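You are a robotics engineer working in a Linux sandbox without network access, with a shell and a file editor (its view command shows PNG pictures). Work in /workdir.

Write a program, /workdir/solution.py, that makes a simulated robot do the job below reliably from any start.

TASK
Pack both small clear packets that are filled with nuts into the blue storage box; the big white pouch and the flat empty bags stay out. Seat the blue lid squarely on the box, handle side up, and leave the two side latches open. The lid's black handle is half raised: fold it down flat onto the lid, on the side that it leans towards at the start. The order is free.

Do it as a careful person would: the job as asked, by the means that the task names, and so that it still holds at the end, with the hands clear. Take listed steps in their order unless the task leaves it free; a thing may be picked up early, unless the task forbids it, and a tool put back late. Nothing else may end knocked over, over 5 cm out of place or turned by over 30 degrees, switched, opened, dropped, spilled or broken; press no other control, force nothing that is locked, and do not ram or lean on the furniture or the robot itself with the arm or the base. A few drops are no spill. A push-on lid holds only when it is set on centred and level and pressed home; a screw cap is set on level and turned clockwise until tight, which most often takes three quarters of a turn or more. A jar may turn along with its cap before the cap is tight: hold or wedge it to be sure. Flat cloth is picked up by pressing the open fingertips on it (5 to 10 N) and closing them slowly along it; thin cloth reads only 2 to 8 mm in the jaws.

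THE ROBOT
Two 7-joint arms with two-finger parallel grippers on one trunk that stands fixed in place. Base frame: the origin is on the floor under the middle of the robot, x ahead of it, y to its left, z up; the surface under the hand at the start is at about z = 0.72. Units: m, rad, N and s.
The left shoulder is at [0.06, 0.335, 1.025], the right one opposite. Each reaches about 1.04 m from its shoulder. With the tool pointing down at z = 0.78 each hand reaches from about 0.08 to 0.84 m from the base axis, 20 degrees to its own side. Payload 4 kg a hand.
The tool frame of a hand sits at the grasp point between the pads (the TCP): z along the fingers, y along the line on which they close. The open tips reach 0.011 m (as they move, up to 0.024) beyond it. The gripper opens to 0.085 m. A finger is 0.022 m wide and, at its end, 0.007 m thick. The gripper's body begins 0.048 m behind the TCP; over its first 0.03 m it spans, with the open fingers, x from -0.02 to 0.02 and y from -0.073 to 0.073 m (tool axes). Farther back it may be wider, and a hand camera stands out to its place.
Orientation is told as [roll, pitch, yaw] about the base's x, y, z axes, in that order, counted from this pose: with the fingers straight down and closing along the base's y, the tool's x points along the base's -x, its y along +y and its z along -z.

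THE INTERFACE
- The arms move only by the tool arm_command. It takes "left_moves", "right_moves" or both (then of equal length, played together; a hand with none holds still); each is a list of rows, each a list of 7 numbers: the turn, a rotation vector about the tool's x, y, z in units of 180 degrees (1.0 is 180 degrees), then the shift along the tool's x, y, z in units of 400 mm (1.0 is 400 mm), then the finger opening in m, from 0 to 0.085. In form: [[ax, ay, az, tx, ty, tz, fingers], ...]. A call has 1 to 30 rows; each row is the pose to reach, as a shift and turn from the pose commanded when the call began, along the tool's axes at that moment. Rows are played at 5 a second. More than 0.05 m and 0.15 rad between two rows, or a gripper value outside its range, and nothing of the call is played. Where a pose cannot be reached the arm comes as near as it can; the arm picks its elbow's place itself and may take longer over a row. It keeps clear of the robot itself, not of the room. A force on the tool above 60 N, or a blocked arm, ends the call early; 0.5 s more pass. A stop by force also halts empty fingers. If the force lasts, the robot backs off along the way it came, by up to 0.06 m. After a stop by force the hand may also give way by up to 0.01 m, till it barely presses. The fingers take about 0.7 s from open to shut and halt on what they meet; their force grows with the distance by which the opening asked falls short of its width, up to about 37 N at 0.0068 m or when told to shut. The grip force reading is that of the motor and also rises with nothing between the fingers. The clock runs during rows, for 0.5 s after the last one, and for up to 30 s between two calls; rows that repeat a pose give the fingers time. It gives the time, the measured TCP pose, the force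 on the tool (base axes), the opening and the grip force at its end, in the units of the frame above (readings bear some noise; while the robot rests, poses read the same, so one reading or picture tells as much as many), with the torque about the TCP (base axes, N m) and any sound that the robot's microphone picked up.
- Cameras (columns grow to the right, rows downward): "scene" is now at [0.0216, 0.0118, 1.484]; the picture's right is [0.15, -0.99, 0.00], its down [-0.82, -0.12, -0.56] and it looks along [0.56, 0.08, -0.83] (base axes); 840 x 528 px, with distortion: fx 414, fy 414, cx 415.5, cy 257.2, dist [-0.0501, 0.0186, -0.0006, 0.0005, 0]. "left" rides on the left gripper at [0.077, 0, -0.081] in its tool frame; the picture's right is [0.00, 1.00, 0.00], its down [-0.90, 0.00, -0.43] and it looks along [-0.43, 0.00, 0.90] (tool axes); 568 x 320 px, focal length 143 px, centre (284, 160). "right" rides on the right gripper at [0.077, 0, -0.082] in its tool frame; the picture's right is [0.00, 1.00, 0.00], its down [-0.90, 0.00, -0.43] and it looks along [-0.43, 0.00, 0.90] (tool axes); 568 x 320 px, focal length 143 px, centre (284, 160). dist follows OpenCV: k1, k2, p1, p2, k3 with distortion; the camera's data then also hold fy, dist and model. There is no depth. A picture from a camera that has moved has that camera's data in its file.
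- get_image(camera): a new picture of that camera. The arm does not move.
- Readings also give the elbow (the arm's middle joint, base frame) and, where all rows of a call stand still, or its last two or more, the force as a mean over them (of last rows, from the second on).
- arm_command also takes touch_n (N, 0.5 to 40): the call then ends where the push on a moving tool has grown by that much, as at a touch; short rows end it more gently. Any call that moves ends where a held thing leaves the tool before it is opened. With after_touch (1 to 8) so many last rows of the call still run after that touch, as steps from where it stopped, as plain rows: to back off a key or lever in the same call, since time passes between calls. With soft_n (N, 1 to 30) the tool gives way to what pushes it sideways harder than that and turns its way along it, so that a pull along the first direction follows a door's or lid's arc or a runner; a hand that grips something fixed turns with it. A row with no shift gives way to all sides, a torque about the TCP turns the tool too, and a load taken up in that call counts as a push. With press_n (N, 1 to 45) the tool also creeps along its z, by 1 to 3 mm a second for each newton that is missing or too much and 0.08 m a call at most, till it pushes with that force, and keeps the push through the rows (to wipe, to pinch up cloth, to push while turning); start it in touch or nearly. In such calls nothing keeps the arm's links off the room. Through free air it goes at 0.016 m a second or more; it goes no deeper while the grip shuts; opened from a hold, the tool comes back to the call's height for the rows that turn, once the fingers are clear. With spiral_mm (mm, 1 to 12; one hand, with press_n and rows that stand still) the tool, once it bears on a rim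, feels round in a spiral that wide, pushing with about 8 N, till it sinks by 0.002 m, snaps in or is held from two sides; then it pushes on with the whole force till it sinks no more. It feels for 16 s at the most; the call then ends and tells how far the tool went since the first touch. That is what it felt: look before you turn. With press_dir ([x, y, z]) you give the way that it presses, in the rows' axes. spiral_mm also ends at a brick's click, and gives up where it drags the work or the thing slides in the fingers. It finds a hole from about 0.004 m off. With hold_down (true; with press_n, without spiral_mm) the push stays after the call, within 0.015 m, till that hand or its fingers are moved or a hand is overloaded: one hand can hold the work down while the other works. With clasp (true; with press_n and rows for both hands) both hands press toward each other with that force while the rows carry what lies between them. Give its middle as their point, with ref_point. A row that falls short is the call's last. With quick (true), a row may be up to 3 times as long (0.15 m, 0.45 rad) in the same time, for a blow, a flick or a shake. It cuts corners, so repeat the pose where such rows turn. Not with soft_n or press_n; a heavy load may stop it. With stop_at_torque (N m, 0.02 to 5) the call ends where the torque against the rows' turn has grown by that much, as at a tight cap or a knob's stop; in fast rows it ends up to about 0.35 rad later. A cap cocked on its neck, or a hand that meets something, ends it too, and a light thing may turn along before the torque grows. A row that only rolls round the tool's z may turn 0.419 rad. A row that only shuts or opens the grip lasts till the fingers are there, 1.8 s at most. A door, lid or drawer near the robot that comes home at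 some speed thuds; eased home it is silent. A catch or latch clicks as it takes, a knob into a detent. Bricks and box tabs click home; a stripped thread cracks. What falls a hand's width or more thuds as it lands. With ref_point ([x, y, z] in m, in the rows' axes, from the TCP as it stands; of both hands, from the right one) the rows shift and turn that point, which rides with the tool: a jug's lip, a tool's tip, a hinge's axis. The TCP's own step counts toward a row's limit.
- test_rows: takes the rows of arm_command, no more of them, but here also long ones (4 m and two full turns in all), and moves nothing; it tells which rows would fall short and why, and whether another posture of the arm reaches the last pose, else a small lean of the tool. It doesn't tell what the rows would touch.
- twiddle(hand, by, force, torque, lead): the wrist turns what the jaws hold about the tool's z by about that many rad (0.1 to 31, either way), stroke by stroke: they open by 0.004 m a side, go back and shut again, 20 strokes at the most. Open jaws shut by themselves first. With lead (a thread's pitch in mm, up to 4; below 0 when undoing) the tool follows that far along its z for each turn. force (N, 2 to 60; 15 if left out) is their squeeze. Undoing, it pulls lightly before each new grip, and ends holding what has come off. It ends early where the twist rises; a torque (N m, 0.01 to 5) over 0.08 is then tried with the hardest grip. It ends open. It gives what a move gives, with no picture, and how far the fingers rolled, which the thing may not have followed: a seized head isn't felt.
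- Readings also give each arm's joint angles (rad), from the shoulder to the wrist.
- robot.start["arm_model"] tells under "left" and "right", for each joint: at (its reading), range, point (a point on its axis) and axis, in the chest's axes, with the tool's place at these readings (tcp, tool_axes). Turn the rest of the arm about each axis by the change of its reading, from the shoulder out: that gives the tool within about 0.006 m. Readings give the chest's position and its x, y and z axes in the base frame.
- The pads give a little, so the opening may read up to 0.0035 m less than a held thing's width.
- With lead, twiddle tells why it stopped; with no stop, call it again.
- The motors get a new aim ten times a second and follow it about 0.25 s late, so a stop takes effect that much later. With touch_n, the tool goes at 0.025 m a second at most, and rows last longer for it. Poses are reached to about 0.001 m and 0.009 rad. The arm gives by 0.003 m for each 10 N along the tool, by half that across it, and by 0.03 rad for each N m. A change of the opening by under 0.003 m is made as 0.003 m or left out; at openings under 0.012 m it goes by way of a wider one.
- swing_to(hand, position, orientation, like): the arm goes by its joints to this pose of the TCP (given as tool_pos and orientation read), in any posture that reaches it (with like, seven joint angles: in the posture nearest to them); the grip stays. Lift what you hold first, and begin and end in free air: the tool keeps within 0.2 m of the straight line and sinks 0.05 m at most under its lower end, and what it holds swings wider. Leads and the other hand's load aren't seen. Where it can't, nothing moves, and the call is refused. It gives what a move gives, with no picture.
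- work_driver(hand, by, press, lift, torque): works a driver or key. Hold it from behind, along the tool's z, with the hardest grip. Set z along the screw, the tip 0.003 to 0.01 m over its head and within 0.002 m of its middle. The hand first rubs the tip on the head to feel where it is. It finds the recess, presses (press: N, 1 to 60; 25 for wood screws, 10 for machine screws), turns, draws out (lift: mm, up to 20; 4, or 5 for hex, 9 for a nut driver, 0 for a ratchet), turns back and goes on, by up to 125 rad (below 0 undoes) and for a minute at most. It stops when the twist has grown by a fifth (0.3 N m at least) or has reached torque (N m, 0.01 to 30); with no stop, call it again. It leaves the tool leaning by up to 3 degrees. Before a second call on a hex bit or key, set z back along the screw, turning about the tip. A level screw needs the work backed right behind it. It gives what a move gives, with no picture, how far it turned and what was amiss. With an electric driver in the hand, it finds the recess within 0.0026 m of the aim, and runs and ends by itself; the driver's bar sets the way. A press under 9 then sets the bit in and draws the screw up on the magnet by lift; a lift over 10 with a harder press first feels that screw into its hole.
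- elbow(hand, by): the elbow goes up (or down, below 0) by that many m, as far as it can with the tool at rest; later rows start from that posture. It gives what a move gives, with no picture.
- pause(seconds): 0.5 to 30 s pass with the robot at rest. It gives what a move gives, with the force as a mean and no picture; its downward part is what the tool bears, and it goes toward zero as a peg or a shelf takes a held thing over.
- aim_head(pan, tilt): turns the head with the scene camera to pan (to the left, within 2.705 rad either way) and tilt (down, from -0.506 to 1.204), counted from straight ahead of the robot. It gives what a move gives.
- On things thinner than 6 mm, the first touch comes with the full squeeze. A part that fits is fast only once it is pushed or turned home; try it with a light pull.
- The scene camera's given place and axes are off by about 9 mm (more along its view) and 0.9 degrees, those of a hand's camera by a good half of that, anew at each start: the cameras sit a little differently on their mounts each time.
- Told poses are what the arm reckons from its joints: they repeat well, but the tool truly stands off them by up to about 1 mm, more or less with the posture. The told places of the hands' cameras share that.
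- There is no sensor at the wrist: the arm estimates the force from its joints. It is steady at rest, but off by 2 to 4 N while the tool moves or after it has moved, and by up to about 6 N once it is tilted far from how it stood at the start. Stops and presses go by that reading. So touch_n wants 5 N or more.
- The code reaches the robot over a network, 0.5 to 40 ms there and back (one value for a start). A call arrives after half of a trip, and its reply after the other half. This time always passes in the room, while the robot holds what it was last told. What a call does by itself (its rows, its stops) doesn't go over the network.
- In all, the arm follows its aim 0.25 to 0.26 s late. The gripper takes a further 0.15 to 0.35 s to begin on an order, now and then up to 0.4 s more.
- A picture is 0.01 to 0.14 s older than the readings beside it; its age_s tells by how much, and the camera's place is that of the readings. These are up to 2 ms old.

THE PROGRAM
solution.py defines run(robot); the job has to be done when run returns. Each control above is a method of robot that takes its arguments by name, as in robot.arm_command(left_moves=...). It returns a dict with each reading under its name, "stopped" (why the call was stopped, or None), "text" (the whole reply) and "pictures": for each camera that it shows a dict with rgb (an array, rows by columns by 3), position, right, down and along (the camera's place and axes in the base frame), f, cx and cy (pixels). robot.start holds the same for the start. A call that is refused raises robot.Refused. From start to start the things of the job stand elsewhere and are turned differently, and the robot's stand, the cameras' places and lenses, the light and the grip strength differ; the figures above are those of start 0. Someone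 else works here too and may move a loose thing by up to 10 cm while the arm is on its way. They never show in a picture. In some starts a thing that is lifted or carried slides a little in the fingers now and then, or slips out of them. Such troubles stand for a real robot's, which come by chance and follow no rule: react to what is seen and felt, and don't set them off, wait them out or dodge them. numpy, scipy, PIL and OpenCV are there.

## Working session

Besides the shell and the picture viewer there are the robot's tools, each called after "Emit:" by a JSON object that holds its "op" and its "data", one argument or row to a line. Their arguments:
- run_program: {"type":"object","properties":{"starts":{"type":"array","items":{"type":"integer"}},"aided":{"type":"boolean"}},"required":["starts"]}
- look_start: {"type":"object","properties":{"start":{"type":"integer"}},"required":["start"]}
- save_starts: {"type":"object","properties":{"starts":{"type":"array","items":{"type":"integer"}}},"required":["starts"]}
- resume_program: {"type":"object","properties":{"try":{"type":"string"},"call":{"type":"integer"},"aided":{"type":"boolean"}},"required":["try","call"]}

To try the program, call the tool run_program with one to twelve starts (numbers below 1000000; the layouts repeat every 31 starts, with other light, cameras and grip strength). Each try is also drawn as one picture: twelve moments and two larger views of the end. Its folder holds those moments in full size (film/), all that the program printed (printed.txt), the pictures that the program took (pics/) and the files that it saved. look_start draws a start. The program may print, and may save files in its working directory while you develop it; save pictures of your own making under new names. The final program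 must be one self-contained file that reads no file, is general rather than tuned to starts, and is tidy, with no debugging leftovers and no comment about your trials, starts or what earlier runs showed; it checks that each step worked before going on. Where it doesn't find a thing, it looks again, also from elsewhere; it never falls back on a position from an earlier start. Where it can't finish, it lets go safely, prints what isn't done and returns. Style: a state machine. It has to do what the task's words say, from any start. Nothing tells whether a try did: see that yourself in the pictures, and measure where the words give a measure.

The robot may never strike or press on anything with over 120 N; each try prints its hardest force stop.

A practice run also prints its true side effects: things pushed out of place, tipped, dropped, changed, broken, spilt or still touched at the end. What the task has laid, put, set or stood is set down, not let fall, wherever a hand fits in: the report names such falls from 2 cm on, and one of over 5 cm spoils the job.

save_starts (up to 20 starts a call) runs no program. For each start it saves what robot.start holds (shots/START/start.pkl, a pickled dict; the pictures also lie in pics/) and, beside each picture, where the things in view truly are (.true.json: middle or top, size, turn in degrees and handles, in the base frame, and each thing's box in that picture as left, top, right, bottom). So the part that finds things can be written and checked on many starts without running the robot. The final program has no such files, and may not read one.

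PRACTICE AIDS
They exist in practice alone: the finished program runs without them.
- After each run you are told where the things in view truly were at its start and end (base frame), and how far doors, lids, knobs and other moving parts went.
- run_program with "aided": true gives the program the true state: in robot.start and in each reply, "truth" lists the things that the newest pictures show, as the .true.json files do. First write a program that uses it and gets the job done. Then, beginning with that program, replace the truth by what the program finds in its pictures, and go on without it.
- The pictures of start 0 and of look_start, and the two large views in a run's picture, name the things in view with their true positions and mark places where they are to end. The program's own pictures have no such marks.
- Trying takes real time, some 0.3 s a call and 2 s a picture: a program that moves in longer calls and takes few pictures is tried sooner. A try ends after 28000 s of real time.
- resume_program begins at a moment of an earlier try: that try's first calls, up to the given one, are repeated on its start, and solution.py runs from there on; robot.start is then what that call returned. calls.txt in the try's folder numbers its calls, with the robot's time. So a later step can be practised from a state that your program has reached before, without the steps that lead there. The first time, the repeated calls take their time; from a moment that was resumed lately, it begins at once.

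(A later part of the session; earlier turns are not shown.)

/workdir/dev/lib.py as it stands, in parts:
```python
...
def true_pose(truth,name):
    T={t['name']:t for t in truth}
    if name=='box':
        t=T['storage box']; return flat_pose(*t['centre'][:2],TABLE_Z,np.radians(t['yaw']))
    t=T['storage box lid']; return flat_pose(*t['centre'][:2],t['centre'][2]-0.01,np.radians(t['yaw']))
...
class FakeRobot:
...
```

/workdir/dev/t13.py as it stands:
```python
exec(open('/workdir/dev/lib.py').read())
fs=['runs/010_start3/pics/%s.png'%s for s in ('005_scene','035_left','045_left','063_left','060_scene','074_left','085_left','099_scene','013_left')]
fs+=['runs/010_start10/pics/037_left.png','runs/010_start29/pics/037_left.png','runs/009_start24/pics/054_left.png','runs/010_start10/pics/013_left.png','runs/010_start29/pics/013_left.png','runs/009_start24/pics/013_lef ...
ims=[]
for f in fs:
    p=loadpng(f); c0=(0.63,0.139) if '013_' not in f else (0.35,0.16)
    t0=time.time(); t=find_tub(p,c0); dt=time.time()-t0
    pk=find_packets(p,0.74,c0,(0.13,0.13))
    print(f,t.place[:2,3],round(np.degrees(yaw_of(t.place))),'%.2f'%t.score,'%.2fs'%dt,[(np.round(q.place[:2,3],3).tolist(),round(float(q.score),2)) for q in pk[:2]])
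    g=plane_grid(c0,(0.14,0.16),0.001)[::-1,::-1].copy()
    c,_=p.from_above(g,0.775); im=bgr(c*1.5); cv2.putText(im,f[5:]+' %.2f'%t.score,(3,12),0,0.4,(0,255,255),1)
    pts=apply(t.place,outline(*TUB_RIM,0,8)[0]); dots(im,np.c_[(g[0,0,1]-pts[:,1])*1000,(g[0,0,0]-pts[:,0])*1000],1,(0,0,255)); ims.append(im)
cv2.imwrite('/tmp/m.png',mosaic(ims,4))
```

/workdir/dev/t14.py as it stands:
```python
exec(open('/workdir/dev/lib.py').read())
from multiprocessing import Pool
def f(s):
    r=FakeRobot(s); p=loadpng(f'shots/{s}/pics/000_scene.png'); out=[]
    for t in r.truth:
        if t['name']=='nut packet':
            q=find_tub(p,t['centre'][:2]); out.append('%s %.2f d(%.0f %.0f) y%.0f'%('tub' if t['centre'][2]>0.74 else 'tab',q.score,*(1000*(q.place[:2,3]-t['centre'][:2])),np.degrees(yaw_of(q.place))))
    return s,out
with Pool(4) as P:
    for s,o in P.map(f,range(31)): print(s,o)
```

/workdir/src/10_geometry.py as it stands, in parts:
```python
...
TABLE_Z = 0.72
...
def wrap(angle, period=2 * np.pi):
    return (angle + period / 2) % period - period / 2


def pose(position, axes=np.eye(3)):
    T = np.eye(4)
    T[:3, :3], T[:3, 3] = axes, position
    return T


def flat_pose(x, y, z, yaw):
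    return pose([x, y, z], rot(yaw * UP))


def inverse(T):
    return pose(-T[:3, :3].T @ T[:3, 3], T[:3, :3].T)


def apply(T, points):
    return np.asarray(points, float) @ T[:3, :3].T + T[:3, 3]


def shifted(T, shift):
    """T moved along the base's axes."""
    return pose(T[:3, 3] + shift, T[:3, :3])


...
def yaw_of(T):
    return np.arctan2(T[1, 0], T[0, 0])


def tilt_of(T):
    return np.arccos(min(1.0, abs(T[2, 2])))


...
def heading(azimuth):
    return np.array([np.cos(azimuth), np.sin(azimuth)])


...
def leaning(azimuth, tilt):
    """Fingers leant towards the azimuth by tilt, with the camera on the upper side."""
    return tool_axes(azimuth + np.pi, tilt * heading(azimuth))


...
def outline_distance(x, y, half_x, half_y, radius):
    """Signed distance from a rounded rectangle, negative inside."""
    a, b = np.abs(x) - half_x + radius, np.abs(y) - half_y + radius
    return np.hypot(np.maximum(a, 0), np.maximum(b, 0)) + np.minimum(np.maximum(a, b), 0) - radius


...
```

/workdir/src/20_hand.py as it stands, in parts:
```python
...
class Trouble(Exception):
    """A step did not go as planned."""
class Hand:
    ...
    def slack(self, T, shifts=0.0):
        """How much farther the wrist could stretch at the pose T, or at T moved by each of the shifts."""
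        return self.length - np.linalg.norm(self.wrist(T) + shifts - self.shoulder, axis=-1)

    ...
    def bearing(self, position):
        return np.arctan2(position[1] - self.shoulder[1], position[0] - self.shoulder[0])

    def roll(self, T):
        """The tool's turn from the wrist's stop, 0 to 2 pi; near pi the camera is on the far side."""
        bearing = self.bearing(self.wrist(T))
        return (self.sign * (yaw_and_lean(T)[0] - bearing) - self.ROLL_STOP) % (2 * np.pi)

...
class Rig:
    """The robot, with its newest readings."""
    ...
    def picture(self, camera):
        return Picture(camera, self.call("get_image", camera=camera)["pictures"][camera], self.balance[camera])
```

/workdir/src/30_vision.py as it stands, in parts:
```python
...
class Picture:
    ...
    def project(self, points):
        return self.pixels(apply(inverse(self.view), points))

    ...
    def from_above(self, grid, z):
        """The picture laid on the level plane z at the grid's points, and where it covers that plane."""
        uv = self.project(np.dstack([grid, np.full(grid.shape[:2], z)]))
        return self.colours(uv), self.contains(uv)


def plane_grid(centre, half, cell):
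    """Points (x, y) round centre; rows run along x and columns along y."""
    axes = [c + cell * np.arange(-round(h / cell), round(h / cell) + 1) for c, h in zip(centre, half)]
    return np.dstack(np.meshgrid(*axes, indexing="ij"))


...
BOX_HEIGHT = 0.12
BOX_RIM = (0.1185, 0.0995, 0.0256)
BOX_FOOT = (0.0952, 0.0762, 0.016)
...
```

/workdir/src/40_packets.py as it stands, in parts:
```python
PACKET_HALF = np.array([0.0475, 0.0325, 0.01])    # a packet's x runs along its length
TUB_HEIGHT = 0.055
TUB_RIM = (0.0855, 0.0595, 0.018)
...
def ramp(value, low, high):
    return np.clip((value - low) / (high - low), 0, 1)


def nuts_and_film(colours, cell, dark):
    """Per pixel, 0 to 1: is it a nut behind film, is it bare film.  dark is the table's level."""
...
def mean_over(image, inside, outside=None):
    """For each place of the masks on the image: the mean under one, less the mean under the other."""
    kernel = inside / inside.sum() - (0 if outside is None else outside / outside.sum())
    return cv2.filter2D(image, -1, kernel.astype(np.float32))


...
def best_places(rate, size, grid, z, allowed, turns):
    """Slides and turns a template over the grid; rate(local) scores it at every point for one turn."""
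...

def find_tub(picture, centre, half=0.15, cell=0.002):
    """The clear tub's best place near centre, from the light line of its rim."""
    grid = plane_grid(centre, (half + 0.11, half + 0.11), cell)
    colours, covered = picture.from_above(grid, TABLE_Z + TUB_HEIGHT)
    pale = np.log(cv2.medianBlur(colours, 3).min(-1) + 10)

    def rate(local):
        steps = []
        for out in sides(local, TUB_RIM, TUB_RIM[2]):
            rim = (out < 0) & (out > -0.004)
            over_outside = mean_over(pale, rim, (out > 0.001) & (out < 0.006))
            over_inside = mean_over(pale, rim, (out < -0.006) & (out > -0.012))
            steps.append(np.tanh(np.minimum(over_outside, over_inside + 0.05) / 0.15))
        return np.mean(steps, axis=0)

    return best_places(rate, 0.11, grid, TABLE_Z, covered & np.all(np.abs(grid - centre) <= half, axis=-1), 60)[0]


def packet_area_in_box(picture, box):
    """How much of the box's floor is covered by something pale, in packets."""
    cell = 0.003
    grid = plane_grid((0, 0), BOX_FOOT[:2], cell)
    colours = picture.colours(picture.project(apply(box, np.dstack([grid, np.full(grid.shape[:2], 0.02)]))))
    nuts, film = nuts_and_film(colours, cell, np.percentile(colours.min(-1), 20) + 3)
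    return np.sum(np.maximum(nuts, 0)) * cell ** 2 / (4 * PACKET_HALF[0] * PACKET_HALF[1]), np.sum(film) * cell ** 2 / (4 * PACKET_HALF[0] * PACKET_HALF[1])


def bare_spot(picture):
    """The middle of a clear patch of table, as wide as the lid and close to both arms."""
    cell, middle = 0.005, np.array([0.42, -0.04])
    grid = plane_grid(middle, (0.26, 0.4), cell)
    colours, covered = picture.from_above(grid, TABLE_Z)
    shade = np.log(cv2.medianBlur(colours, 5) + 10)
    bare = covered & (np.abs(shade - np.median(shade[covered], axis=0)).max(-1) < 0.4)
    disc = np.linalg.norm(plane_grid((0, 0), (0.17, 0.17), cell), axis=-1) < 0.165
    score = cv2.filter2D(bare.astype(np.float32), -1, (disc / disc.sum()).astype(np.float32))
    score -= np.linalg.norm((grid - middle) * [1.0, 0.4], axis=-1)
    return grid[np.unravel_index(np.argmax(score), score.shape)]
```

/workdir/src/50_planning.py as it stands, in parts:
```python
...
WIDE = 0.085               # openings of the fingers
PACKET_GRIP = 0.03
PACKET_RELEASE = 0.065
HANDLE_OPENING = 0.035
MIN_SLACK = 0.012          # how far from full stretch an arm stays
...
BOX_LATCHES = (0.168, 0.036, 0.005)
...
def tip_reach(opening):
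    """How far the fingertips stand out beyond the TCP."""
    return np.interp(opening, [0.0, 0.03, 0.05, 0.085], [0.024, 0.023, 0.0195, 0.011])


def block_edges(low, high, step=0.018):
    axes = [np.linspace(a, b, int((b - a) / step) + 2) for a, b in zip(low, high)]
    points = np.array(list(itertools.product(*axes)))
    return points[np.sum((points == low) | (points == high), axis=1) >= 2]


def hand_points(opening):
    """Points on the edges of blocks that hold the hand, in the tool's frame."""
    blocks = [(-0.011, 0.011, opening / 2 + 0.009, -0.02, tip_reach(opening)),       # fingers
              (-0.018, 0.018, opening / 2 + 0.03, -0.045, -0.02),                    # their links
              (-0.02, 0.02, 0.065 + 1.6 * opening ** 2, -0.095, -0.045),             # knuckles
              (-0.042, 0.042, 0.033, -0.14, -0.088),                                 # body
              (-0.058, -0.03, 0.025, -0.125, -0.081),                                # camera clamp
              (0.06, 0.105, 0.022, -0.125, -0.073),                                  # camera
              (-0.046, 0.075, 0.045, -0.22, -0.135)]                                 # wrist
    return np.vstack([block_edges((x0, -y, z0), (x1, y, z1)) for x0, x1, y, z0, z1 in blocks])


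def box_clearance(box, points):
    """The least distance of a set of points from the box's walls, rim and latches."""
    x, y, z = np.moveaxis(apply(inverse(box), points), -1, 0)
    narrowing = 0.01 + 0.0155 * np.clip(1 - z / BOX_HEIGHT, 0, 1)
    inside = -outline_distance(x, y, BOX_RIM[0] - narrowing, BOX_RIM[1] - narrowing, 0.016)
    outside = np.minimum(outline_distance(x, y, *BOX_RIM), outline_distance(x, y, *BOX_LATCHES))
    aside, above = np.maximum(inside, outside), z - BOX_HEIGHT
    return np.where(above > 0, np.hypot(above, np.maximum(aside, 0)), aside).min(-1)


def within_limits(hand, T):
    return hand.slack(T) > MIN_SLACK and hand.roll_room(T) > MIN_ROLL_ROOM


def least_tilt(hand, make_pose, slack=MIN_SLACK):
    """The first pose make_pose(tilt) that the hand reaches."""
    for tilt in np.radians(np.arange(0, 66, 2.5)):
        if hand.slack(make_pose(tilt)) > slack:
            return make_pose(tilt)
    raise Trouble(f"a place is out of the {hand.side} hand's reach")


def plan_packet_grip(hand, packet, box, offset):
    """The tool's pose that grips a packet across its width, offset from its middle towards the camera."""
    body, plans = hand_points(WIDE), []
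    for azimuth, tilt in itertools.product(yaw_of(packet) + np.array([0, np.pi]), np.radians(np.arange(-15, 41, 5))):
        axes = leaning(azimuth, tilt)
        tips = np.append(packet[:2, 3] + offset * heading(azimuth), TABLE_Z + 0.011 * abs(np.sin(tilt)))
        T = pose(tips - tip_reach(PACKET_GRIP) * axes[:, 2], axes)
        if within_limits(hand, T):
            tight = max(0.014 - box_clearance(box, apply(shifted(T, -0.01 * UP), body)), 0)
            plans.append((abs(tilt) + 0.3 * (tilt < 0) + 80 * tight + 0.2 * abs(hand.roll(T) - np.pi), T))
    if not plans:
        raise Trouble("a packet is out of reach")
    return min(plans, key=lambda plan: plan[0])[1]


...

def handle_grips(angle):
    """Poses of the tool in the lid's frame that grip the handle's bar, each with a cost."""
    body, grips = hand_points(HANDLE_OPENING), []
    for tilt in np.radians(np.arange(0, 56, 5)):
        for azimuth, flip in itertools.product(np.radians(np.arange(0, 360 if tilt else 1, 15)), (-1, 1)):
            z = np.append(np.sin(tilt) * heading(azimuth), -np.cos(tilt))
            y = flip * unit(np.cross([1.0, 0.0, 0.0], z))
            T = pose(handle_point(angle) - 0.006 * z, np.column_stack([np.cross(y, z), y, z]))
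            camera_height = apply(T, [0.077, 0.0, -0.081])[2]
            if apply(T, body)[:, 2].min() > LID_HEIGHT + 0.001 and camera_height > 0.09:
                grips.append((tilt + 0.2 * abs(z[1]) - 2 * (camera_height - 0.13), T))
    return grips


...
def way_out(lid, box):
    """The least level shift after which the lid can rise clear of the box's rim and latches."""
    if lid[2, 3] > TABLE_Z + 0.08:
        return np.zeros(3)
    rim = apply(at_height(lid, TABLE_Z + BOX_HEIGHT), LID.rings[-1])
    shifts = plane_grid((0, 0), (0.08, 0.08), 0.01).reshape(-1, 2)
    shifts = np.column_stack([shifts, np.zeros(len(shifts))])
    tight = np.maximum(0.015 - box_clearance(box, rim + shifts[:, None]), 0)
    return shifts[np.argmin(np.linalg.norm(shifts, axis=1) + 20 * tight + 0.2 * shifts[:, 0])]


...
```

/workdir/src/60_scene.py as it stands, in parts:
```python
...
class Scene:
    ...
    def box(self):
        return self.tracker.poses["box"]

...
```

```bash
cd /workdir && python - <<'EOF'
s=open('src/40_packets.py').read()
start=s.index('def find_tub'); end=s.index('def packet_area_in_box')
new='''def find_tub(picture, centre, half=0.15, cell=0.002):
    """The clear tub's best place near centre, from the light line of its rim."""
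    grid = plane_grid(centre, (half + 0.11, half + 0.11), cell)
    colours, covered = picture.from_above(grid, TABLE_Z + TUB_HEIGHT)
    pale = cv2.GaussianBlur(np.log(colours.min(-1) + 10), (0, 0), 0.001 / cell)
    line = ramp(cv2.morphologyEx(pale, cv2.MORPH_TOPHAT, cv2.getStructuringElement(cv2.MORPH_ELLIPSE, (7, 7))), 0.03, 0.12)

    def rate(local):
        out = outline_distance(local[..., 0], local[..., 1], *TUB_RIM)
        return mean_over(line, (out < 0) & (out > -0.004), (np.abs(out + 0.002) > 0.004) & (np.abs(out + 0.002) < 0.008))

    return best_places(rate, 0.11, grid, TABLE_Z, covered & np.all(np.abs(grid - centre) <= half, axis=-1), 90)[0]


'''
s=s[:start]+new+s[end:]
open('src/40_packets.py','w').write(s)
EOF
sed -i 's/Pool(4)/Pool(2)/' dev/t14.py; OMP_NUM_THREADS=1 python dev/t14.py; python dev/t13.py | cut -c1-70
```

```text
0 ['tub 0.72 d(-8 12) y90', 'tab 0.47 d(142 -92) y90']
1 ['tub 0.65 d(-8 -4) y90', 'tab 0.36 d(146 12) y90']
2 ['tub 0.70 d(-2 -4) y90', 'tab 0.29 d(136 -148) y90']
3 ['tub 0.50 d(-10 2) y90', 'tab 0.28 d(150 -112) y90']
4 ['tub 0.48 d(-20 -10) y90', 'tab 0.27 d(-130 72) y90']
5 ['tub 0.70 d(12 6) y88', 'tab 0.44 d(146 -14) y88']
6 ['tub 0.47 d(-6 -6) y90', 'tab 0.25 d(148 -118) y88']
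7 ['tub 0.44 d(-26 -6) y90', 'tab 0.30 d(126 134) y90']
8 ['tub 0.74 d(-2 6) y90', 'tab 0.29 d(-24 150) y90']
9 ['tub 0.73 d(-16 18) y90', 'tab 0.40 d(138 144) y90']
10 ['tub 0.63 d(-26 2) y90', 'tab 0.28 d(138 -138) y90']
11 ['tub 0.69 d(-18 2) y90', 'tab 0.28 d(-6 124) y88']
12 ['tub 0.69 d(-2 -2) y90', 'tab 0.28 d(100 32) y90']
13 ['tub 0.59 d(-28 -12) y90', 'tab 0.54 d(98 86) y90']
14 ['tub 0.69 d(-4 -2) y90', 'tab 0.69 d(124 2) y90']
15 ['tub 0.58 d(20 22) y90', 'tab 0.31 d(-142 128) y90']
16 ['tub 0.62 d(-6 -22) y90', 'tab 0.42 d(126 148) y90']
17 ['tub 0.75 d(8 2) y90', 'tab 0.36 d(148 -92) y88']
18 ['tub 0.70 d(12 -10) y90', 'tab 0.46 d(146 -20) y90']
19 ['tub 0.61 d(-36 12) y90', 'tab 0.28 d(-108 -126) y90']
20 ['tub 0.41 d(-18 -2) y90', 'tab 0.28 d(0 -92) y0']
21 ['tub 0.69 d(8 2) y88', 'tab 0.24 d(142 -150) y178']
22 ['tub 0.71 d(2 6) y90', 'tab 0.56 d(146 102) y90']
23 ['tub 0.64 d(16 -14) y90', 'tab 0.29 d(130 -142) y90']
24 ['tub 0.69 d(4 -6) y90', 'tab 0.33 d(126 -72) y90']
25 ['tub 0.64 d(18 -10) y90', 'tab 0.52 d(142 98) y90']
26 ['tub 0.67 d(0 4) y90', 'tab 0.48 d(140 -56) y90']
27 ['tub 0.45 d(-18 12) y90', 'tab 0.34 d(132 -40) y0']
28 ['tub 0.68 d(-14 4) y90', 'tab 0.34 d(144 -148) y90']
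29 ['tub 0.70 d(2 -6) y90', 'tab 0.27 d(148 -120) y90']
30 ['tub 0.70 d(6 14) y90', 'tab 0.30 d(150 -150) y176']
runs/010_start3/pics/005_scene.png [0.64  0.139] 90 0.50 0.34s [([0.65
runs/010_start3/pics/035_left.png [0.662 0.137] 90 0.33 0.33s [([0.656
runs/010_start3/pics/045_left.png [0.65  0.135] 90 0.40 0.34s [([0.658
runs/010_start3/pics/063_left.png [0.604 0.151] 64 0.48 0.32s [([0.606
runs/010_start3/pics/060_scene.png [0.6   0.151] 62 0.55 0.30s [([0.61
runs/010_start3/pics/074_left.png [0.602 0.157] 60 0.32 0.30s [([0.604
runs/010_start3/pics/085_left.png [ 0.54  -0.011] 90 0.29 0.30s [([0.5
runs/010_start3/pics/099_scene.png [0.566 0.169] 56 0.56 0.32s [([0.56
runs/010_start3/pics/013_left.png [0.328 0.258] 90 0.25 0.31s [([0.332
runs/010_start10/pics/037_left.png [0.766 0.139] 88 0.33 0.32s [([0.65
runs/010_start29/pics/037_left.png [0.734 0.211] 90 0.35 0.31s [([0.61
runs/009_start24/pics/054_left.png [0.596 0.137] 90 0.47 0.32s [([0.59
runs/010_start10/pics/013_left.png [0.25  0.178] 90 0.30 0.33s [([0.36
runs/010_start29/pics/013_left.png [0.394 0.3  ] 90 0.32 0.29s [([0.35
runs/009_start24/pics/013_left.png [0.404 0.158] 90 0.34 0.30s [([0.31
runs/010_start29/pics/005_scene.png [0.602 0.133] 90 0.74 0.32s [([0.6
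```

```bash
cd /workdir && python - <<'EOF'
s=open('src/40_packets.py').read()
s=s.replace("def find_tub(picture, centre, half=0.15, cell=0.002):","def find_tub(picture, centre, half=0.25, cell=0.002):")
start=s.index('def packet_area_in_box'); end=s.index('def bare_spot')
s=s[:start]+'''def film_in_box(picture, box, cell=0.003):
    """The area of pale film that shows in the box, in units of a packet's area."""
    grid = plane_grid((0, 0), BOX_FOOT[:2], cell)
    colours = picture.colours(picture.project(apply(box, np.dstack([grid, np.full(grid.shape[:2], 0.02)]))))
    nuts, film = nuts_and_film(colours, cell, np.percentile(colours.min(-1), 20) + 3)
    return np.maximum(nuts, film).sum() * cell ** 2 / (4 * PACKET_HALF[0] * PACKET_HALF[1])


'''+s[end:]
open('src/40_packets.py','w').write(s)

s=open('src/50_planning.py').read()
s=s.replace("PACKET_GRIP = 0.03\nPACKET_RELEASE = 0.065\n","PACKET_RELEASE = 0.055\n")
start=s.index('def hand_points'); end=s.index('def within_limits')
s=s[:start]+'''def hand_points(opening):
    """Points on the edges of blocks that hold the hand, in the tool's frame."""
    blocks = [(-0.018, 0.018, opening / 2 + 0.03, -0.045, -0.02),                    # the fingers' links
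              (-0.02, 0.02, 0.065 + 1.6 * opening ** 2, -0.095, -0.045),             # knuckles
              (-0.042, 0.042, 0.033, -0.14, -0.088),                                 # body
              (-0.058, -0.03, 0.025, -0.125, -0.081),                                # camera clamp
              (0.06, 0.105, 0.022, -0.125, -0.073),                                  # camera
              (-0.046, 0.075, 0.045, -0.22, -0.135)]                                 # wrist
    fingers = block_edges((-0.011, -opening / 2 - 0.009, -0.02), (0.011, opening / 2 + 0.009, tip_reach(opening)), 0.008)
    return np.vstack([fingers] + [block_edges((x0, -y, z0), (x1, y, z1)) for x0, x1, y, z0, z1 in blocks])


def wall_clearance(place, points, rim, height, lip, taper, ears=None):
    """The least distance of a set of points from an open container's walls and the ears at its rim."""
    x, y, z = np.moveaxis(apply(inverse(place), points), -1, 0)
    narrowing = lip + taper * np.clip(1 - z / height, 0, 1)
    inside = -outline_distance(x, y, rim[0] - narrowing, rim[1] - narrowing, 0.016)
    outside = np.minimum(outline_distance(x, y, *rim), outline_distance(x, y, *(ears or rim)))
    aside, above = np.maximum(inside, outside), z - height
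    return np.where(above > 0, np.hypot(above, np.maximum(aside, 0)), aside).min(-1)


def box_clearance(box, points):
    return wall_clearance(box, points, BOX_RIM, BOX_HEIGHT, 0.01, 0.0155, BOX_LATCHES)


def tub_clearance(tub, points):
    return np.inf if tub is None else wall_clearance(tub, points, TUB_RIM, TUB_HEIGHT, 0.005, 0.009)


def level_shifts(half, step):
    shifts = plane_grid((0, 0), half, step).reshape(-1, 2)
    return np.column_stack([shifts, np.zeros(len(shifts))])


'''+s[end:]
start=s.index('def plan_packet_grip'); end=s.index('def handle_grips')
s=s[:start]+'''def plan_packet_grip(hand, packet, box, tub, offset):
    """The tool's pose that pinches a packet, offset from its middle towards the camera; across it where there is room."""
    body = hand_points(WIDE) + [0.0, 0.0, tip_reach(0.0) - tip_reach(WIDE)]
    shifts = level_shifts((0.018, 0.018), 0.006)
    options = []
    for askew, tilt in itertools.product(np.radians(np.arange(0, 360, 15)), np.radians(np.arange(-15, 41, 5))):
        azimuth = yaw_of(packet) + askew
        axes = leaning(azimuth, tilt)
        aside = offset * np.cos(wrap(askew, np.pi)) ** 2 * heading(azimuth)
        T = pose(np.append(packet[:2, 3] + aside, TABLE_Z + 0.011 * abs(np.sin(tilt))) - tip_reach(0.0) * axes[:, 2], axes)
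        if within_limits(hand, T):
            options.append((abs(tilt) + 0.3 * (tilt < 0) + 0.2 * abs(hand.roll(T) - np.pi) + 1.5 * abs(wrap(askew, np.pi)), T))
    best_cost, best = np.inf, None
    for cost, T in sorted(options, key=lambda option: option[0]):
        if cost < best_cost:
            points = apply(T, body) + shifts[:, None]
            tight = np.maximum(0.014 - box_clearance(box, points), 0) + np.maximum(0.008 - tub_clearance(tub, points), 0)
            costs = cost + 40 * np.linalg.norm(shifts, axis=1) + 150 * tight
            if costs.min() < best_cost:
                best_cost, best = costs.min(), shifted(T, shifts[np.argmin(costs)])
    if best is None:
        raise Trouble("a packet is out of reach")
    return best


def plan_release(hand, box, held, floor):
    """Brings a held packet as close as can be to the height floor in the box; gives the height left and the tool's pose."""
    body = hand_points(PACKET_RELEASE)
    packet = apply(held, block_edges(-PACKET_HALF, PACKET_HALF, 0.04))
    spots = level_shifts((0.07, 0.04), 0.01) @ box[:3, :3].T
    best_cost, best = np.inf, (np.inf, None)
    for tilt, swing in itertools.product(np.radians(np.arange(0, 61, 5)), np.radians(np.arange(-75, 76, 15))):
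        axes = leaning(hand.bearing(box[:3, 3]) + swing, tilt)
        for fall in np.arange(0, 0.07, 0.004):
            cost = fall + 0.015 * tilt + 0.002 * abs(swing)
            if cost > best_cost:
                break
            T = pose(np.append(box[:2, 3], floor + PACKET_HALF[2] + fall) - axes @ held[:3, 3], axes)
            if min(apply(T, body)[:, 2].min() + 0.002, apply(T, packet)[:, 2].min() + 0.012) < floor:
                continue
            shifts = spots[hand.slack(T, spots) > MIN_SLACK]
            shifts = shifts[box_clearance(box, apply(T, packet) + shifts[:, None]) > 0.003]
            if len(shifts):
                clearance = box_clearance(box, apply(T, body) + shifts[:, None])
                costs = cost + 0.6 * np.maximum(0.015 - clearance, 0) + 0.03 * np.linalg.norm(shifts, axis=1)
                costs[clearance < 0.005] = np.inf
                if costs.min() < best_cost:
                    best_cost, best = costs.min(), (fall, shifted(T, shifts[np.argmin(costs)]))
    return best


'''+s[end:]
s=s.replace('''    shifts = plane_grid((0, 0), (0.08, 0.08), 0.01).reshape(-1, 2)
    shifts = np.column_stack([shifts, np.zeros(len(shifts))])
''','''    shifts = level_shifts((0.08, 0.08), 0.01)
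''')
open('src/50_planning.py','w').write(s)
EOF
cat > dev/t12.py <<'EOF'
exec(open('/workdir/dev/lib.py').read())
from multiprocessing import Pool
def f(s):
    r=FakeRobot(s); rig=Rig(r); box=true_pose(r.truth,'box'); L=rig.hands[0]; out=[]
    for t in r.truth:
        if t['name']!='nut packet': continue
        intub=t['centre'][2]>0.74
        P=flat_pose(*t['centre'][:2],0.727,np.radians(t['yaw']+90)); tub=flat_pose(*t['centre'][:2],0.72,np.radians(t['yaw'])) if intub else None
        t0=time.time()
        for off in (0.006,0.02,0.032):
            G=plan_packet_grip(L,P,box,tub,off); held=inverse(G)@P
            fall,T=plan_release(L,box,held,0.725+0.012*(not intub))
            if fall<0.015: break
        pts=apply(G,hand_points(WIDE)+[0,0,0.013])
        out.append('%s off %.3f az %4.0f tilt %2.0f held %s cl %.3f %.3f fall %.3f t%2.0f %.1fs'%('tub' if intub else 'tab',off,np.degrees(wrap(yaw_of(G)-yaw_of(P),np.pi)),np.degrees(tilt_of(G)),np.round(held[:3,3],3),min(box_clearance(box,pts),.1),min(tub_clearance(tub,pts),.1),fall,np.degrees(tilt_of(T)) if T is not None else -1,time.time()-t0))
    return s,out
with Pool(2) as P:
    for s,o in P.map(f,range(31)): print(s,' | '.join(o))
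EOF
OMP_NUM_THREADS=1 python dev/t12.py
```

```text
0 tub off 0.006 az    0 tilt  0 held [-0.006  0.     0.017] cl 0.038 0.004 fall 0.004 t20 0.2s | tab off 0.006 az   -0 tilt  0 held [-0.006  0.     0.017] cl 0.100 0.100 fall 0.004 t20 0.1s
1 tub off 0.006 az    0 tilt  0 held [-0.006  0.     0.017] cl 0.047 0.004 fall 0.000 t15 0.2s | tab off 0.006 az   -0 tilt  0 held [-0.006  0.     0.017] cl 0.100 0.100 fall 0.000 t15 0.1s
2 tub off 0.006 az    0 tilt  0 held [-0.006  0.     0.017] cl 0.031 0.004 fall 0.004 t20 0.2s | tab off 0.006 az    0 tilt  0 held [-0.006 -0.     0.017] cl 0.100 0.100 fall 0.004 t20 0.1s
3 tub off 0.032 az   -0 tilt 15 held [-0.03   0.     0.012] cl 0.027 0.003 fall 0.012 t35 0.9s | tab off 0.032 az    0 tilt  0 held [-0.032  0.     0.017] cl 0.100 0.100 fall 0.016 t35 0.5s
4 tub off 0.020 az    0 tilt  0 held [-0.02   0.     0.017] cl 0.013 0.004 fall 0.008 t25 0.5s | tab off 0.006 az    0 tilt  0 held [-0.006 -0.     0.017] cl 0.100 0.100 fall 0.008 t25 0.1s
5 tub off 0.032 az   -0 tilt 15 held [-0.03   0.     0.012] cl 0.042 0.003 fall 0.040 t55 1.3s | tab off 0.032 az    0 tilt  0 held [-0.032  0.     0.017] cl 0.100 0.100 fall 0.028 t60 0.9s
6 tub off 0.032 az   -0 tilt 15 held [-0.03   0.     0.012] cl 0.079 0.003 fall 0.016 t35 0.9s | tab off 0.032 az    0 tilt  0 held [-0.032  0.     0.017] cl 0.100 0.100 fall 0.016 t35 0.5s
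7 tub off 0.006 az    0 tilt 10 held [-0.007  0.     0.02 ] cl 0.015 0.004 fall 0.000 t 5 0.2s | tab off 0.006 az   -0 tilt  0 held [-0.006  0.     0.017] cl 0.100 0.100 fall 0.000 t10 0.0s
8 tub off 0.006 az    0 tilt 10 held [-0.007  0.     0.02 ] cl 0.015 0.004 fall 0.000 t 0 0.2s | tab off 0.006 az    0 tilt  0 held [-0.006  0.     0.017] cl 0.100 0.100 fall 0.000 t10 0.0s
9 tub off 0.006 az   -0 tilt  5 held [-0.005  0.     0.017] cl 0.017 0.004 fall 0.008 t30 0.2s | tab off 0.006 az   -0 tilt  0 held [-0.006  0.     0.017] cl 0.100 0.100 fall 0.012 t30 0.1s
10 tub off 0.006 az    0 tilt 10 held [-0.007  0.     0.02 ] cl 0.015 0.004 fall 0.000 t 5 0.2s | tab off 0.006 az   -0 tilt  0 held [-0.006  0.     0.017] cl 0.100 0.100 fall 0.000 t10 0.1s
11 tub off 0.006 az    0 tilt 10 held [-0.007  0.     0.02 ] cl 0.015 0.004 fall 0.000 t 5 0.2s | tab off 0.006 az   -0 tilt  0 held [-0.006  0.     0.017] cl 0.100 0.100 fall 0.000 t10 0.1s
12 tub off 0.006 az    0 tilt 10 held [-0.007  0.     0.02 ] cl 0.015 0.004 fall 0.000 t 5 0.2s | tab off 0.006 az   -0 tilt  0 held [-0.006  0.     0.017] cl 0.100 0.100 fall 0.000 t10 0.0s
13 tub off 0.006 az    0 tilt 10 held [-0.007  0.     0.02 ] cl 0.015 0.004 fall 0.000 t 0 0.2s | tab off 0.006 az    0 tilt  0 held [-0.006  0.     0.017] cl 0.099 0.100 fall 0.000 t10 0.1s
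14 tub off 0.006 az    0 tilt 10 held [-0.007  0.     0.02 ] cl 0.015 0.004 fall 0.000 t 5 0.2s | tab off 0.006 az   -0 tilt  0 held [-0.006  0.     0.017] cl 0.099 0.100 fall 0.000 t10 0.0s
15 tub off 0.006 az   -0 tilt  5 held [-0.005  0.     0.017] cl 0.014 0.004 fall 0.012 t35 0.2s | tab off 0.006 az    0 tilt  0 held [-0.006  0.     0.017] cl 0.100 0.100 fall 0.012 t30 0.1s
16 tub off 0.032 az    0 tilt 15 held [-0.03   0.     0.012] cl 0.038 0.003 fall 0.004 t35 0.8s | tab off 0.020 az    0 tilt  0 held [-0.02  -0.     0.017] cl 0.100 0.100 fall 0.012 t30 0.3s
17 tub off 0.032 az   -0 tilt 15 held [-0.03   0.     0.012] cl 0.047 0.003 fall 0.004 t35 0.7s | tab off 0.020 az    0 tilt  0 held [-0.02   0.     0.017] cl 0.100 0.100 fall 0.012 t30 0.3s
18 tub off 0.006 az    0 tilt 10 held [-0.007  0.     0.02 ] cl 0.015 0.004 fall 0.000 t 5 0.2s | tab off 0.006 az   -0 tilt  0 held [-0.006  0.     0.017] cl 0.100 0.100 fall 0.000 t10 0.0s
19 tub off 0.006 az    0 tilt 10 held [-0.007  0.     0.02 ] cl 0.015 0.004 fall 0.000 t 5 0.2s | tab off 0.006 az   -0 tilt  0 held [-0.006  0.     0.017] cl 0.100 0.100 fall 0.000 t10 0.0s
20 tub off 0.006 az    0 tilt  0 held [-0.006  0.     0.017] cl 0.018 0.004 fall 0.004 t20 0.2s | tab off 0.006 az   -0 tilt  0 held [-0.006  0.     0.017] cl 0.100 0.100 fall 0.004 t20 0.1s
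21 tub off 0.020 az   -0 tilt 10 held [-0.019  0.     0.016] cl 0.018 0.004 fall 0.008 t35 0.4s | tab off 0.006 az   -0 tilt  0 held [-0.006  0.     0.017] cl 0.100 0.100 fall 0.012 t30 0.1s
22 tub off 0.032 az   -0 tilt 15 held [-0.03   0.     0.012] cl 0.058 0.003 fall 0.008 t40 0.8s | tab off 0.032 az   -0 tilt  0 held [-0.032  0.     0.017] cl 0.100 0.100 fall 0.020 t40 0.5s
23 tub off 0.006 az   -0 tilt  5 held [-0.005  0.     0.017] cl 0.016 0.004 fall 0.008 t30 0.2s | tab off 0.006 az    0 tilt  0 held [-0.006  0.     0.017] cl 0.100 0.100 fall 0.008 t25 0.1s
24 tub off 0.006 az    0 tilt 10 held [-0.007  0.     0.02 ] cl 0.015 0.004 fall 0.000 t 0 0.2s | tab off 0.006 az   -0 tilt  0 held [-0.006  0.     0.017] cl 0.100 0.100 fall 0.000 t10 0.0s
25 tub off 0.006 az    0 tilt 10 held [-0.007  0.     0.02 ] cl 0.015 0.004 fall 0.000 t 0 0.2s | tab off 0.006 az   -0 tilt  0 held [-0.006  0.     0.017] cl 0.100 0.100 fall 0.000 t10 0.0s
26 tub off 0.006 az    0 tilt  0 held [-0.006  0.     0.017] cl 0.049 0.004 fall 0.008 t25 0.2s | tab off 0.006 az   -0 tilt  0 held [-0.006  0.     0.017] cl 0.100 0.100 fall 0.008 t25 0.1s
27 tub off 0.006 az   -0 tilt 10 held [-0.005  0.     0.018] cl 0.019 0.004 fall 0.012 t25 0.3s | tab off 0.006 az   -0 tilt  0 held [-0.006  0.     0.017] cl 0.100 0.100 fall 0.008 t25 0.1s
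28 tub off 0.006 az    0 tilt  0 held [-0.012  0.     0.017] cl 0.013 0.004 fall 0.008 t25 0.3s | tab off 0.006 az   -0 tilt  0 held [-0.006  0.     0.017] cl 0.100 0.100 fall 0.008 t25 0.1s
29 tub off 0.006 az    0 tilt 10 held [-0.007  0.     0.02 ] cl 0.015 0.004 fall 0.000 t 0 0.2s | tab off 0.006 az   -0 tilt  0 held [-0.006 -0.     0.017] cl 0.100 0.100 fall 0.000 t10 0.0s
30 tub off 0.006 az    0 tilt 10 held [-0.007  0.     0.02 ] cl 0.015 0.004 fall 0.000 t 5 0.2s | tab off 0.006 az    0 tilt  0 held [-0.006  0.     0.017] cl 0.100 0.100 fall 0.000 t10 0.0s
```

```bash
cd /workdir && python - <<'EOF'
s=open('src/50_planning.py').read()
s=s.replace("PACKET_RELEASE = 0.055\n","PACKET_OPENING = 0.076\nPACKET_RELEASE = 0.055\n")
s=s.replace("body = hand_points(WIDE) + [0.0, 0.0, tip_reach(0.0) - tip_reach(WIDE)]","body = hand_points(PACKET_OPENING) + [0.0, 0.0, tip_reach(0.0) - tip_reach(PACKET_OPENING)]")
open('src/50_planning.py','w').write(s)
EOF
cat > /tmp/a.py <<'EOF'
exec(open('/workdir/dev/lib.py').read())
for s in (24,10,4,9,21,27,28):
    r=FakeRobot(s); rig=Rig(r); box=true_pose(r.truth,'box'); L=rig.hands[0]
    t=[t for t in r.truth if t['name']=='nut packet' and t['centre'][2]>0.74][0]
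    P=flat_pose(*t['centre'][:2],0.727,np.radians(t['yaw']+90)); tub=flat_pose(*t['centre'][:2],0.72,np.radians(t['yaw']))
    for off in (0.006,0.02):
        G=plan_packet_grip(L,P,box,tub,off); pts=apply(G,hand_points(0.076)+[0,0,0.011])
        print(s,box[:2,3],t['centre'],'tips',apply(G,[0,0,0.024]),'x',G[:3,0],'z',G[:3,2],'roll %.2f'%L.roll(G),'%.3f %.3f'%(box_clearance(box,pts),tub_clearance(tub,pts)))
EOF
python /tmp/a.py
```

```text
24 [0.751 0.139] [0.601, 0.139, 0.75] tips [0.595  0.139  0.7219] x [-0.9848  0.     -0.1736] z [ 0.1736 -0.     -0.9848] roll 0.64 0.016 0.006
24 [0.751 0.139] [0.601, 0.139, 0.75] tips [0.581 0.139 0.72 ] x [-1.  0.  0.] z [ 0.  0. -1.] roll 0.61 0.012 0.007
10 [0.801 0.139] [0.651, 0.139, 0.75] tips [0.645  0.139  0.7219] x [-0.9848  0.     -0.1736] z [ 0.1736 -0.     -0.9848] roll 0.61 0.016 0.006
10 [0.801 0.139] [0.651, 0.139, 0.75] tips [0.631 0.139 0.72 ] x [-1.  0.  0.] z [ 0.  0. -1.] roll 0.58 0.012 0.007
4 [0.87  0.103] [0.651, 0.139, 0.75] tips [0.645  0.139  0.7219] x [-0.9848  0.     -0.1736] z [ 0.1736 -0.     -0.9848] roll 0.61 0.016 0.006
4 [0.87  0.103] [0.651, 0.139, 0.75] tips [0.631 0.139 0.72 ] x [-1.  0.  0.] z [ 0.  0. -1.] roll 0.58 0.013 0.007
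9 [0.892 0.115] [0.601, 0.139, 0.75] tips [0.607 0.139 0.721] x [ 0.9962 -0.      0.0872] z [ 0.0872  0.     -0.9962] roll 3.75 0.017 0.007
9 [0.892 0.115] [0.601, 0.139, 0.75] tips [0.581 0.139 0.72 ] x [-1.  0.  0.] z [ 0.  0. -1.] roll 0.61 0.082 0.007
21 [0.898 0.122] [0.601, 0.139, 0.75] tips [0.607 0.139 0.72 ] x [ 1. -0.  0.] z [ 0.  0. -1.] roll 3.74 0.016 0.007
21 [0.898 0.122] [0.601, 0.139, 0.75] tips [0.621  0.139  0.7219] x [ 0.9848 -0.      0.1736] z [ 0.1736  0.     -0.9848] roll 3.76 0.018 0.006
27 [0.87  0.125] [0.651, 0.139, 0.75] tips [0.657  0.139  0.7219] x [ 0.9848 -0.      0.1736] z [ 0.1736  0.     -0.9848] roll 3.74 0.020 0.006
27 [0.87  0.125] [0.651, 0.139, 0.75] tips [0.671  0.139  0.7228] x [ 0.9659 -0.      0.2588] z [ 0.2588  0.     -0.9659] roll 3.75 0.015 0.006
28 [0.88 0.12] [0.65, 0.139, 0.75] tips [0.638 0.139 0.72 ] x [-1.  0.  0.] z [ 0.  0. -1.] roll 0.58 0.013 0.007
28 [0.88 0.12] [0.65, 0.139, 0.75] tips [0.63  0.139 0.72 ] x [-1.  0.  0.] z [ 0.  0. -1.] roll 0.58 0.021 0.007
```

```bash
cd /workdir && tail -12 runs/012_start29/calls.txt | cut -c1-420; grep -h -o "stopped in row.*" runs/010*/calls.txt | cut -c1-400 | sed 's/[0-9]\+/N/g' | sort | uniq -c; grep -h "stop=stopped" runs/010_start10/log.txt runs/010_start29/log.txt | cut -c1-120
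```

```text
10 25.4 s get_image
11 25.4 s get_image
12 29.5 s arm_command
13 29.5 s get_image
14 35.4 s arm_command
15 39.0 s pause
16 39.0 s get_image
17 39.9 s arm_command
18 39.9 s get_image
19 41.4 s arm_command
20 42.3 s arm_command
21 42.4 s get_image
   #13 left (0.363 0.149 0.7311 y-127.6 t0.2) F=[ 0.8 -1.   1.4] w=0.0853 g=0.1 stop=stopped in row 10 (left hand): the 
   #32 left (0.652 0.138 0.7392 y-0.3 t35.2) F=[ 0.3 -1.5  0.4] w=0.0853 g=0.0 stop=stopped in row 10 (left hand): the f
   #13 left (0.350 0.234 0.7309 y-52.5 t0.2) F=[ 0.3 -1.1  4.4] w=0.0851 g=0.1 stop=stopped in row 10 (left hand): the f
   #32 left (0.607 0.139 0.7390 y-0.0 t34.7) F=[-1.2  0.   1.7] w=0.0851 g=0.7 stop=stopped in row 10 (left hand): the f
```

```bash
cd /workdir && sed -n '44,200p' runs/010_start10/log.txt | cut -c1-170
```

```text
   plan right cost 1.11 grip (0.981 -0.164 0.7717 y16.3 t45.0) to (0.420 -0.025 0.7200 y89.7 t0.0)
   #48 right lid sup 0.97 (0.977 -0.143 0.7223 y-163.6 t0.1) err -3.4 -3.7 2.3 y0.4
   #50 right lid sup 1.00 (0.976 -0.141 0.7226 y-163.5 t0.1) err -3.8 -2.4 2.6 y0.5
   plan right cost 1.10 grip (0.978 -0.164 0.7728 y16.4 t44.9) to (0.420 -0.025 0.7200 y89.8 t0.0)
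   #52 right lid sup 0.80 (0.977 -0.141 0.7216 y-163.6 t0.2) err -3.5 -2.3 1.6 y0.4
   #54 right (0.979 -0.163 0.7719 y16.8 t44.8) F=[-0.4 -0.3  2. ] w=0.0353 g=0.1 stop=None
   #55 right (0.979 -0.163 0.7719 y16.8 t44.8) F=[-0.3 -0.3  1.8] w=0.0097 g=23.6 stop=None
   #56 right (0.979 -0.163 0.8013 y16.8 t44.8) F=[0.1 0.9 0.3] w=0.0097 g=23.3 stop=None
   #57 right (0.975 -0.166 0.9313 y16.8 t44.8) F=[-0.8  0.4  0.9] w=0.0097 g=24.1 stop=None
   #58 right lid sup 0.55 (0.973 -0.145 0.8806 y-162.6 t0.3) err -3.3 -2.1 0.6 y0.4
#58 t=117 REST_LID handle 54/53.8 [[0.826, 0.141, 0.747], [0.79, 0.138, 0.733]]
   #59 right (0.399 -0.021 0.9279 y-90.8 t45.0) F=[0.3 0.7 1.1] w=0.0097 g=24.5 stop=None
   #60 right lid sup 0.62 (0.411 -0.028 0.8738 y89.8 t7.5) err -2.6 2.5 1.8 y-0.2
   #61 right (0.401 -0.021 0.8322 y-97.6 t43.1) F=[1.2 1.3 2. ] w=0.0097 g=24.2 stop=None
   #62 right (0.402 -0.021 0.7732 y-97.2 t42.9) F=[-0.8  0.6  6.8] w=0.0097 g=24.1 stop=None
#64 t=131 SURVEY handle 54/55.2 [[0.826, 0.141, 0.747], [0.79, 0.138, 0.733]]
   #66 scene lid sup 1.00 (0.418 -0.027 0.7239 y89.3 t0.6) err -4.6 1.4 3.9 y-0.7
   #66 scene box sup 0.93 (0.801 0.139 0.7194 y89.8 t0.0) err -0.0 -0.4 -0.6 y-0.2
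   #66 find_packets [('(0.816 0.482 0.7400 y172.5 t0.0)', 0.36)]
#66 t=137 PICK_LID handle 55/55.2 [[0.826, 0.141, 0.747], [0.79, 0.138, 0.733]]
   plan left cost 0.21 grip (0.397 -0.026 0.7762 y-91.4 t9.5) to (0.801 0.139 0.8324 y89.8 t0.0)
   #68 left lid sup 0.99 (0.423 -0.028 0.7207 y89.4 t0.5) err -0.2 -0.1 0.7 y-0.6
   #70 left lid sup 1.00 (0.423 -0.028 0.7206 y89.4 t0.2) err -0.1 -0.4 0.6 y-0.6
   plan left cost 0.21 grip (0.402 -0.028 0.7732 y-91.3 t9.8) to (0.801 0.138 0.8323 y89.9 t0.0)
   #72 left lid sup 0.84 (0.423 -0.028 0.7206 y89.4 t0.3) err 0.0 -0.4 0.6 y-0.6
   #74 left (0.402 -0.029 0.7728 y-91.4 t9.7) F=[0.3 0.4 1.9] w=0.0349 g=0.1 stop=None
   #75 left (0.402 -0.028 0.7731 y-91.4 t9.9) F=[-0.3 -1.1  0.6] w=0.0094 g=23.7 stop=None
   #76 left (0.402 -0.028 0.8038 y-91.4 t9.8) F=[ 0.3 -1.1 -2.9] w=0.0094 g=24.3 stop=None
   #77 left (0.402 -0.028 0.9319 y-91.4 t9.8) F=[-0.7 -1.2 -1.2] w=0.0094 g=23.7 stop=None
   #78 left lid sup 0.69 (0.418 -0.028 0.8754 y89.5 t5.7) err 0.1 0.1 -0.6 y-0.5
#78 t=160 SEAT_LID handle 56/58.8 [[0.826, 0.141, 0.747]]
   #79 left (0.779 0.139 0.9352 y-91.7 t15.1) F=[-0.7 -1.7 -2.9] w=0.0094 g=23.4 stop=None
   #80 left lid sup 0.63 (0.789 0.138 0.8753 y89.4 t10.1) err -0.9 -0.5 0.3 y-0.6
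   #81 left (0.781 0.139 0.9079 y-92.1 t24.5) F=[-1.1 -1.5 -1.9] w=0.0094 g=23.7 stop=None
   #82 left lid sup 0.62 (0.802 0.138 0.8501 y89.9 t0.6) err -0.0 -0.1 0.1 y-0.1
   #83 scene lid sup 0.55 (0.802 0.138 0.8501 y89.9 t0.7) err -0.1 0.1 0.1 y-0.1
   #84 left (0.779 0.139 0.8902 y-92.1 t25.4) F=[-1.7 -1.   3.6] w=0.0094 g=23.9 stop=None
   #85 left lid sup 0.62 (0.801 0.139 0.8329 y89.9 t0.3) err 0.9 -0.3 -0.1 y-0.1
#87 t=171 CHECK_LID handle 56/62.6 []
   #89 left lid sup 0.82 (0.800 0.139 0.8332 y89.9 t0.2) err 0.2 -0.3 0.2 y-0.1
   #91 left lid sup 0.83 (0.800 0.138 0.8328 y89.9 t0.1) err 0.2 -0.6 -0.2 y-0.1
#91 t=177 FOLD_HANDLE handle 64/62.6 []
   #92 left (0.752 0.136 0.9630 y14.5 t9.9) F=[ 1.  -0.6  0.9] w=0.0000 g=19.3 stop=None
   #93 left (0.783 0.140 0.9313 y-15.8 t10.0) F=[-0.4 -0.9  0.8] w=0.0000 g=19.6 stop=None
   #94 left (0.762 0.139 0.8773 y-15.4 t10.1) F=[ 0.2 -0.2  4.7] w=0.0000 g=19.3 stop=None
   #95 left (0.762 0.139 0.9155 y-15.4 t10.0) F=[ 0.8 -1.1 -0.4] w=0.0000 g=19.8 stop=None
#95 t=187 CHECK_LID handle 64/-0.0 []
   #97 left lid sup 0.83 (0.801 0.138 0.8330 y90.0 t0.1) err -2.1 -0.7 -0.0 y-0.0
   #99 left lid sup 0.80 (0.801 0.138 0.8328 y90.0 t0.1) err -1.7 -0.7 -0.2 y-0.0
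```

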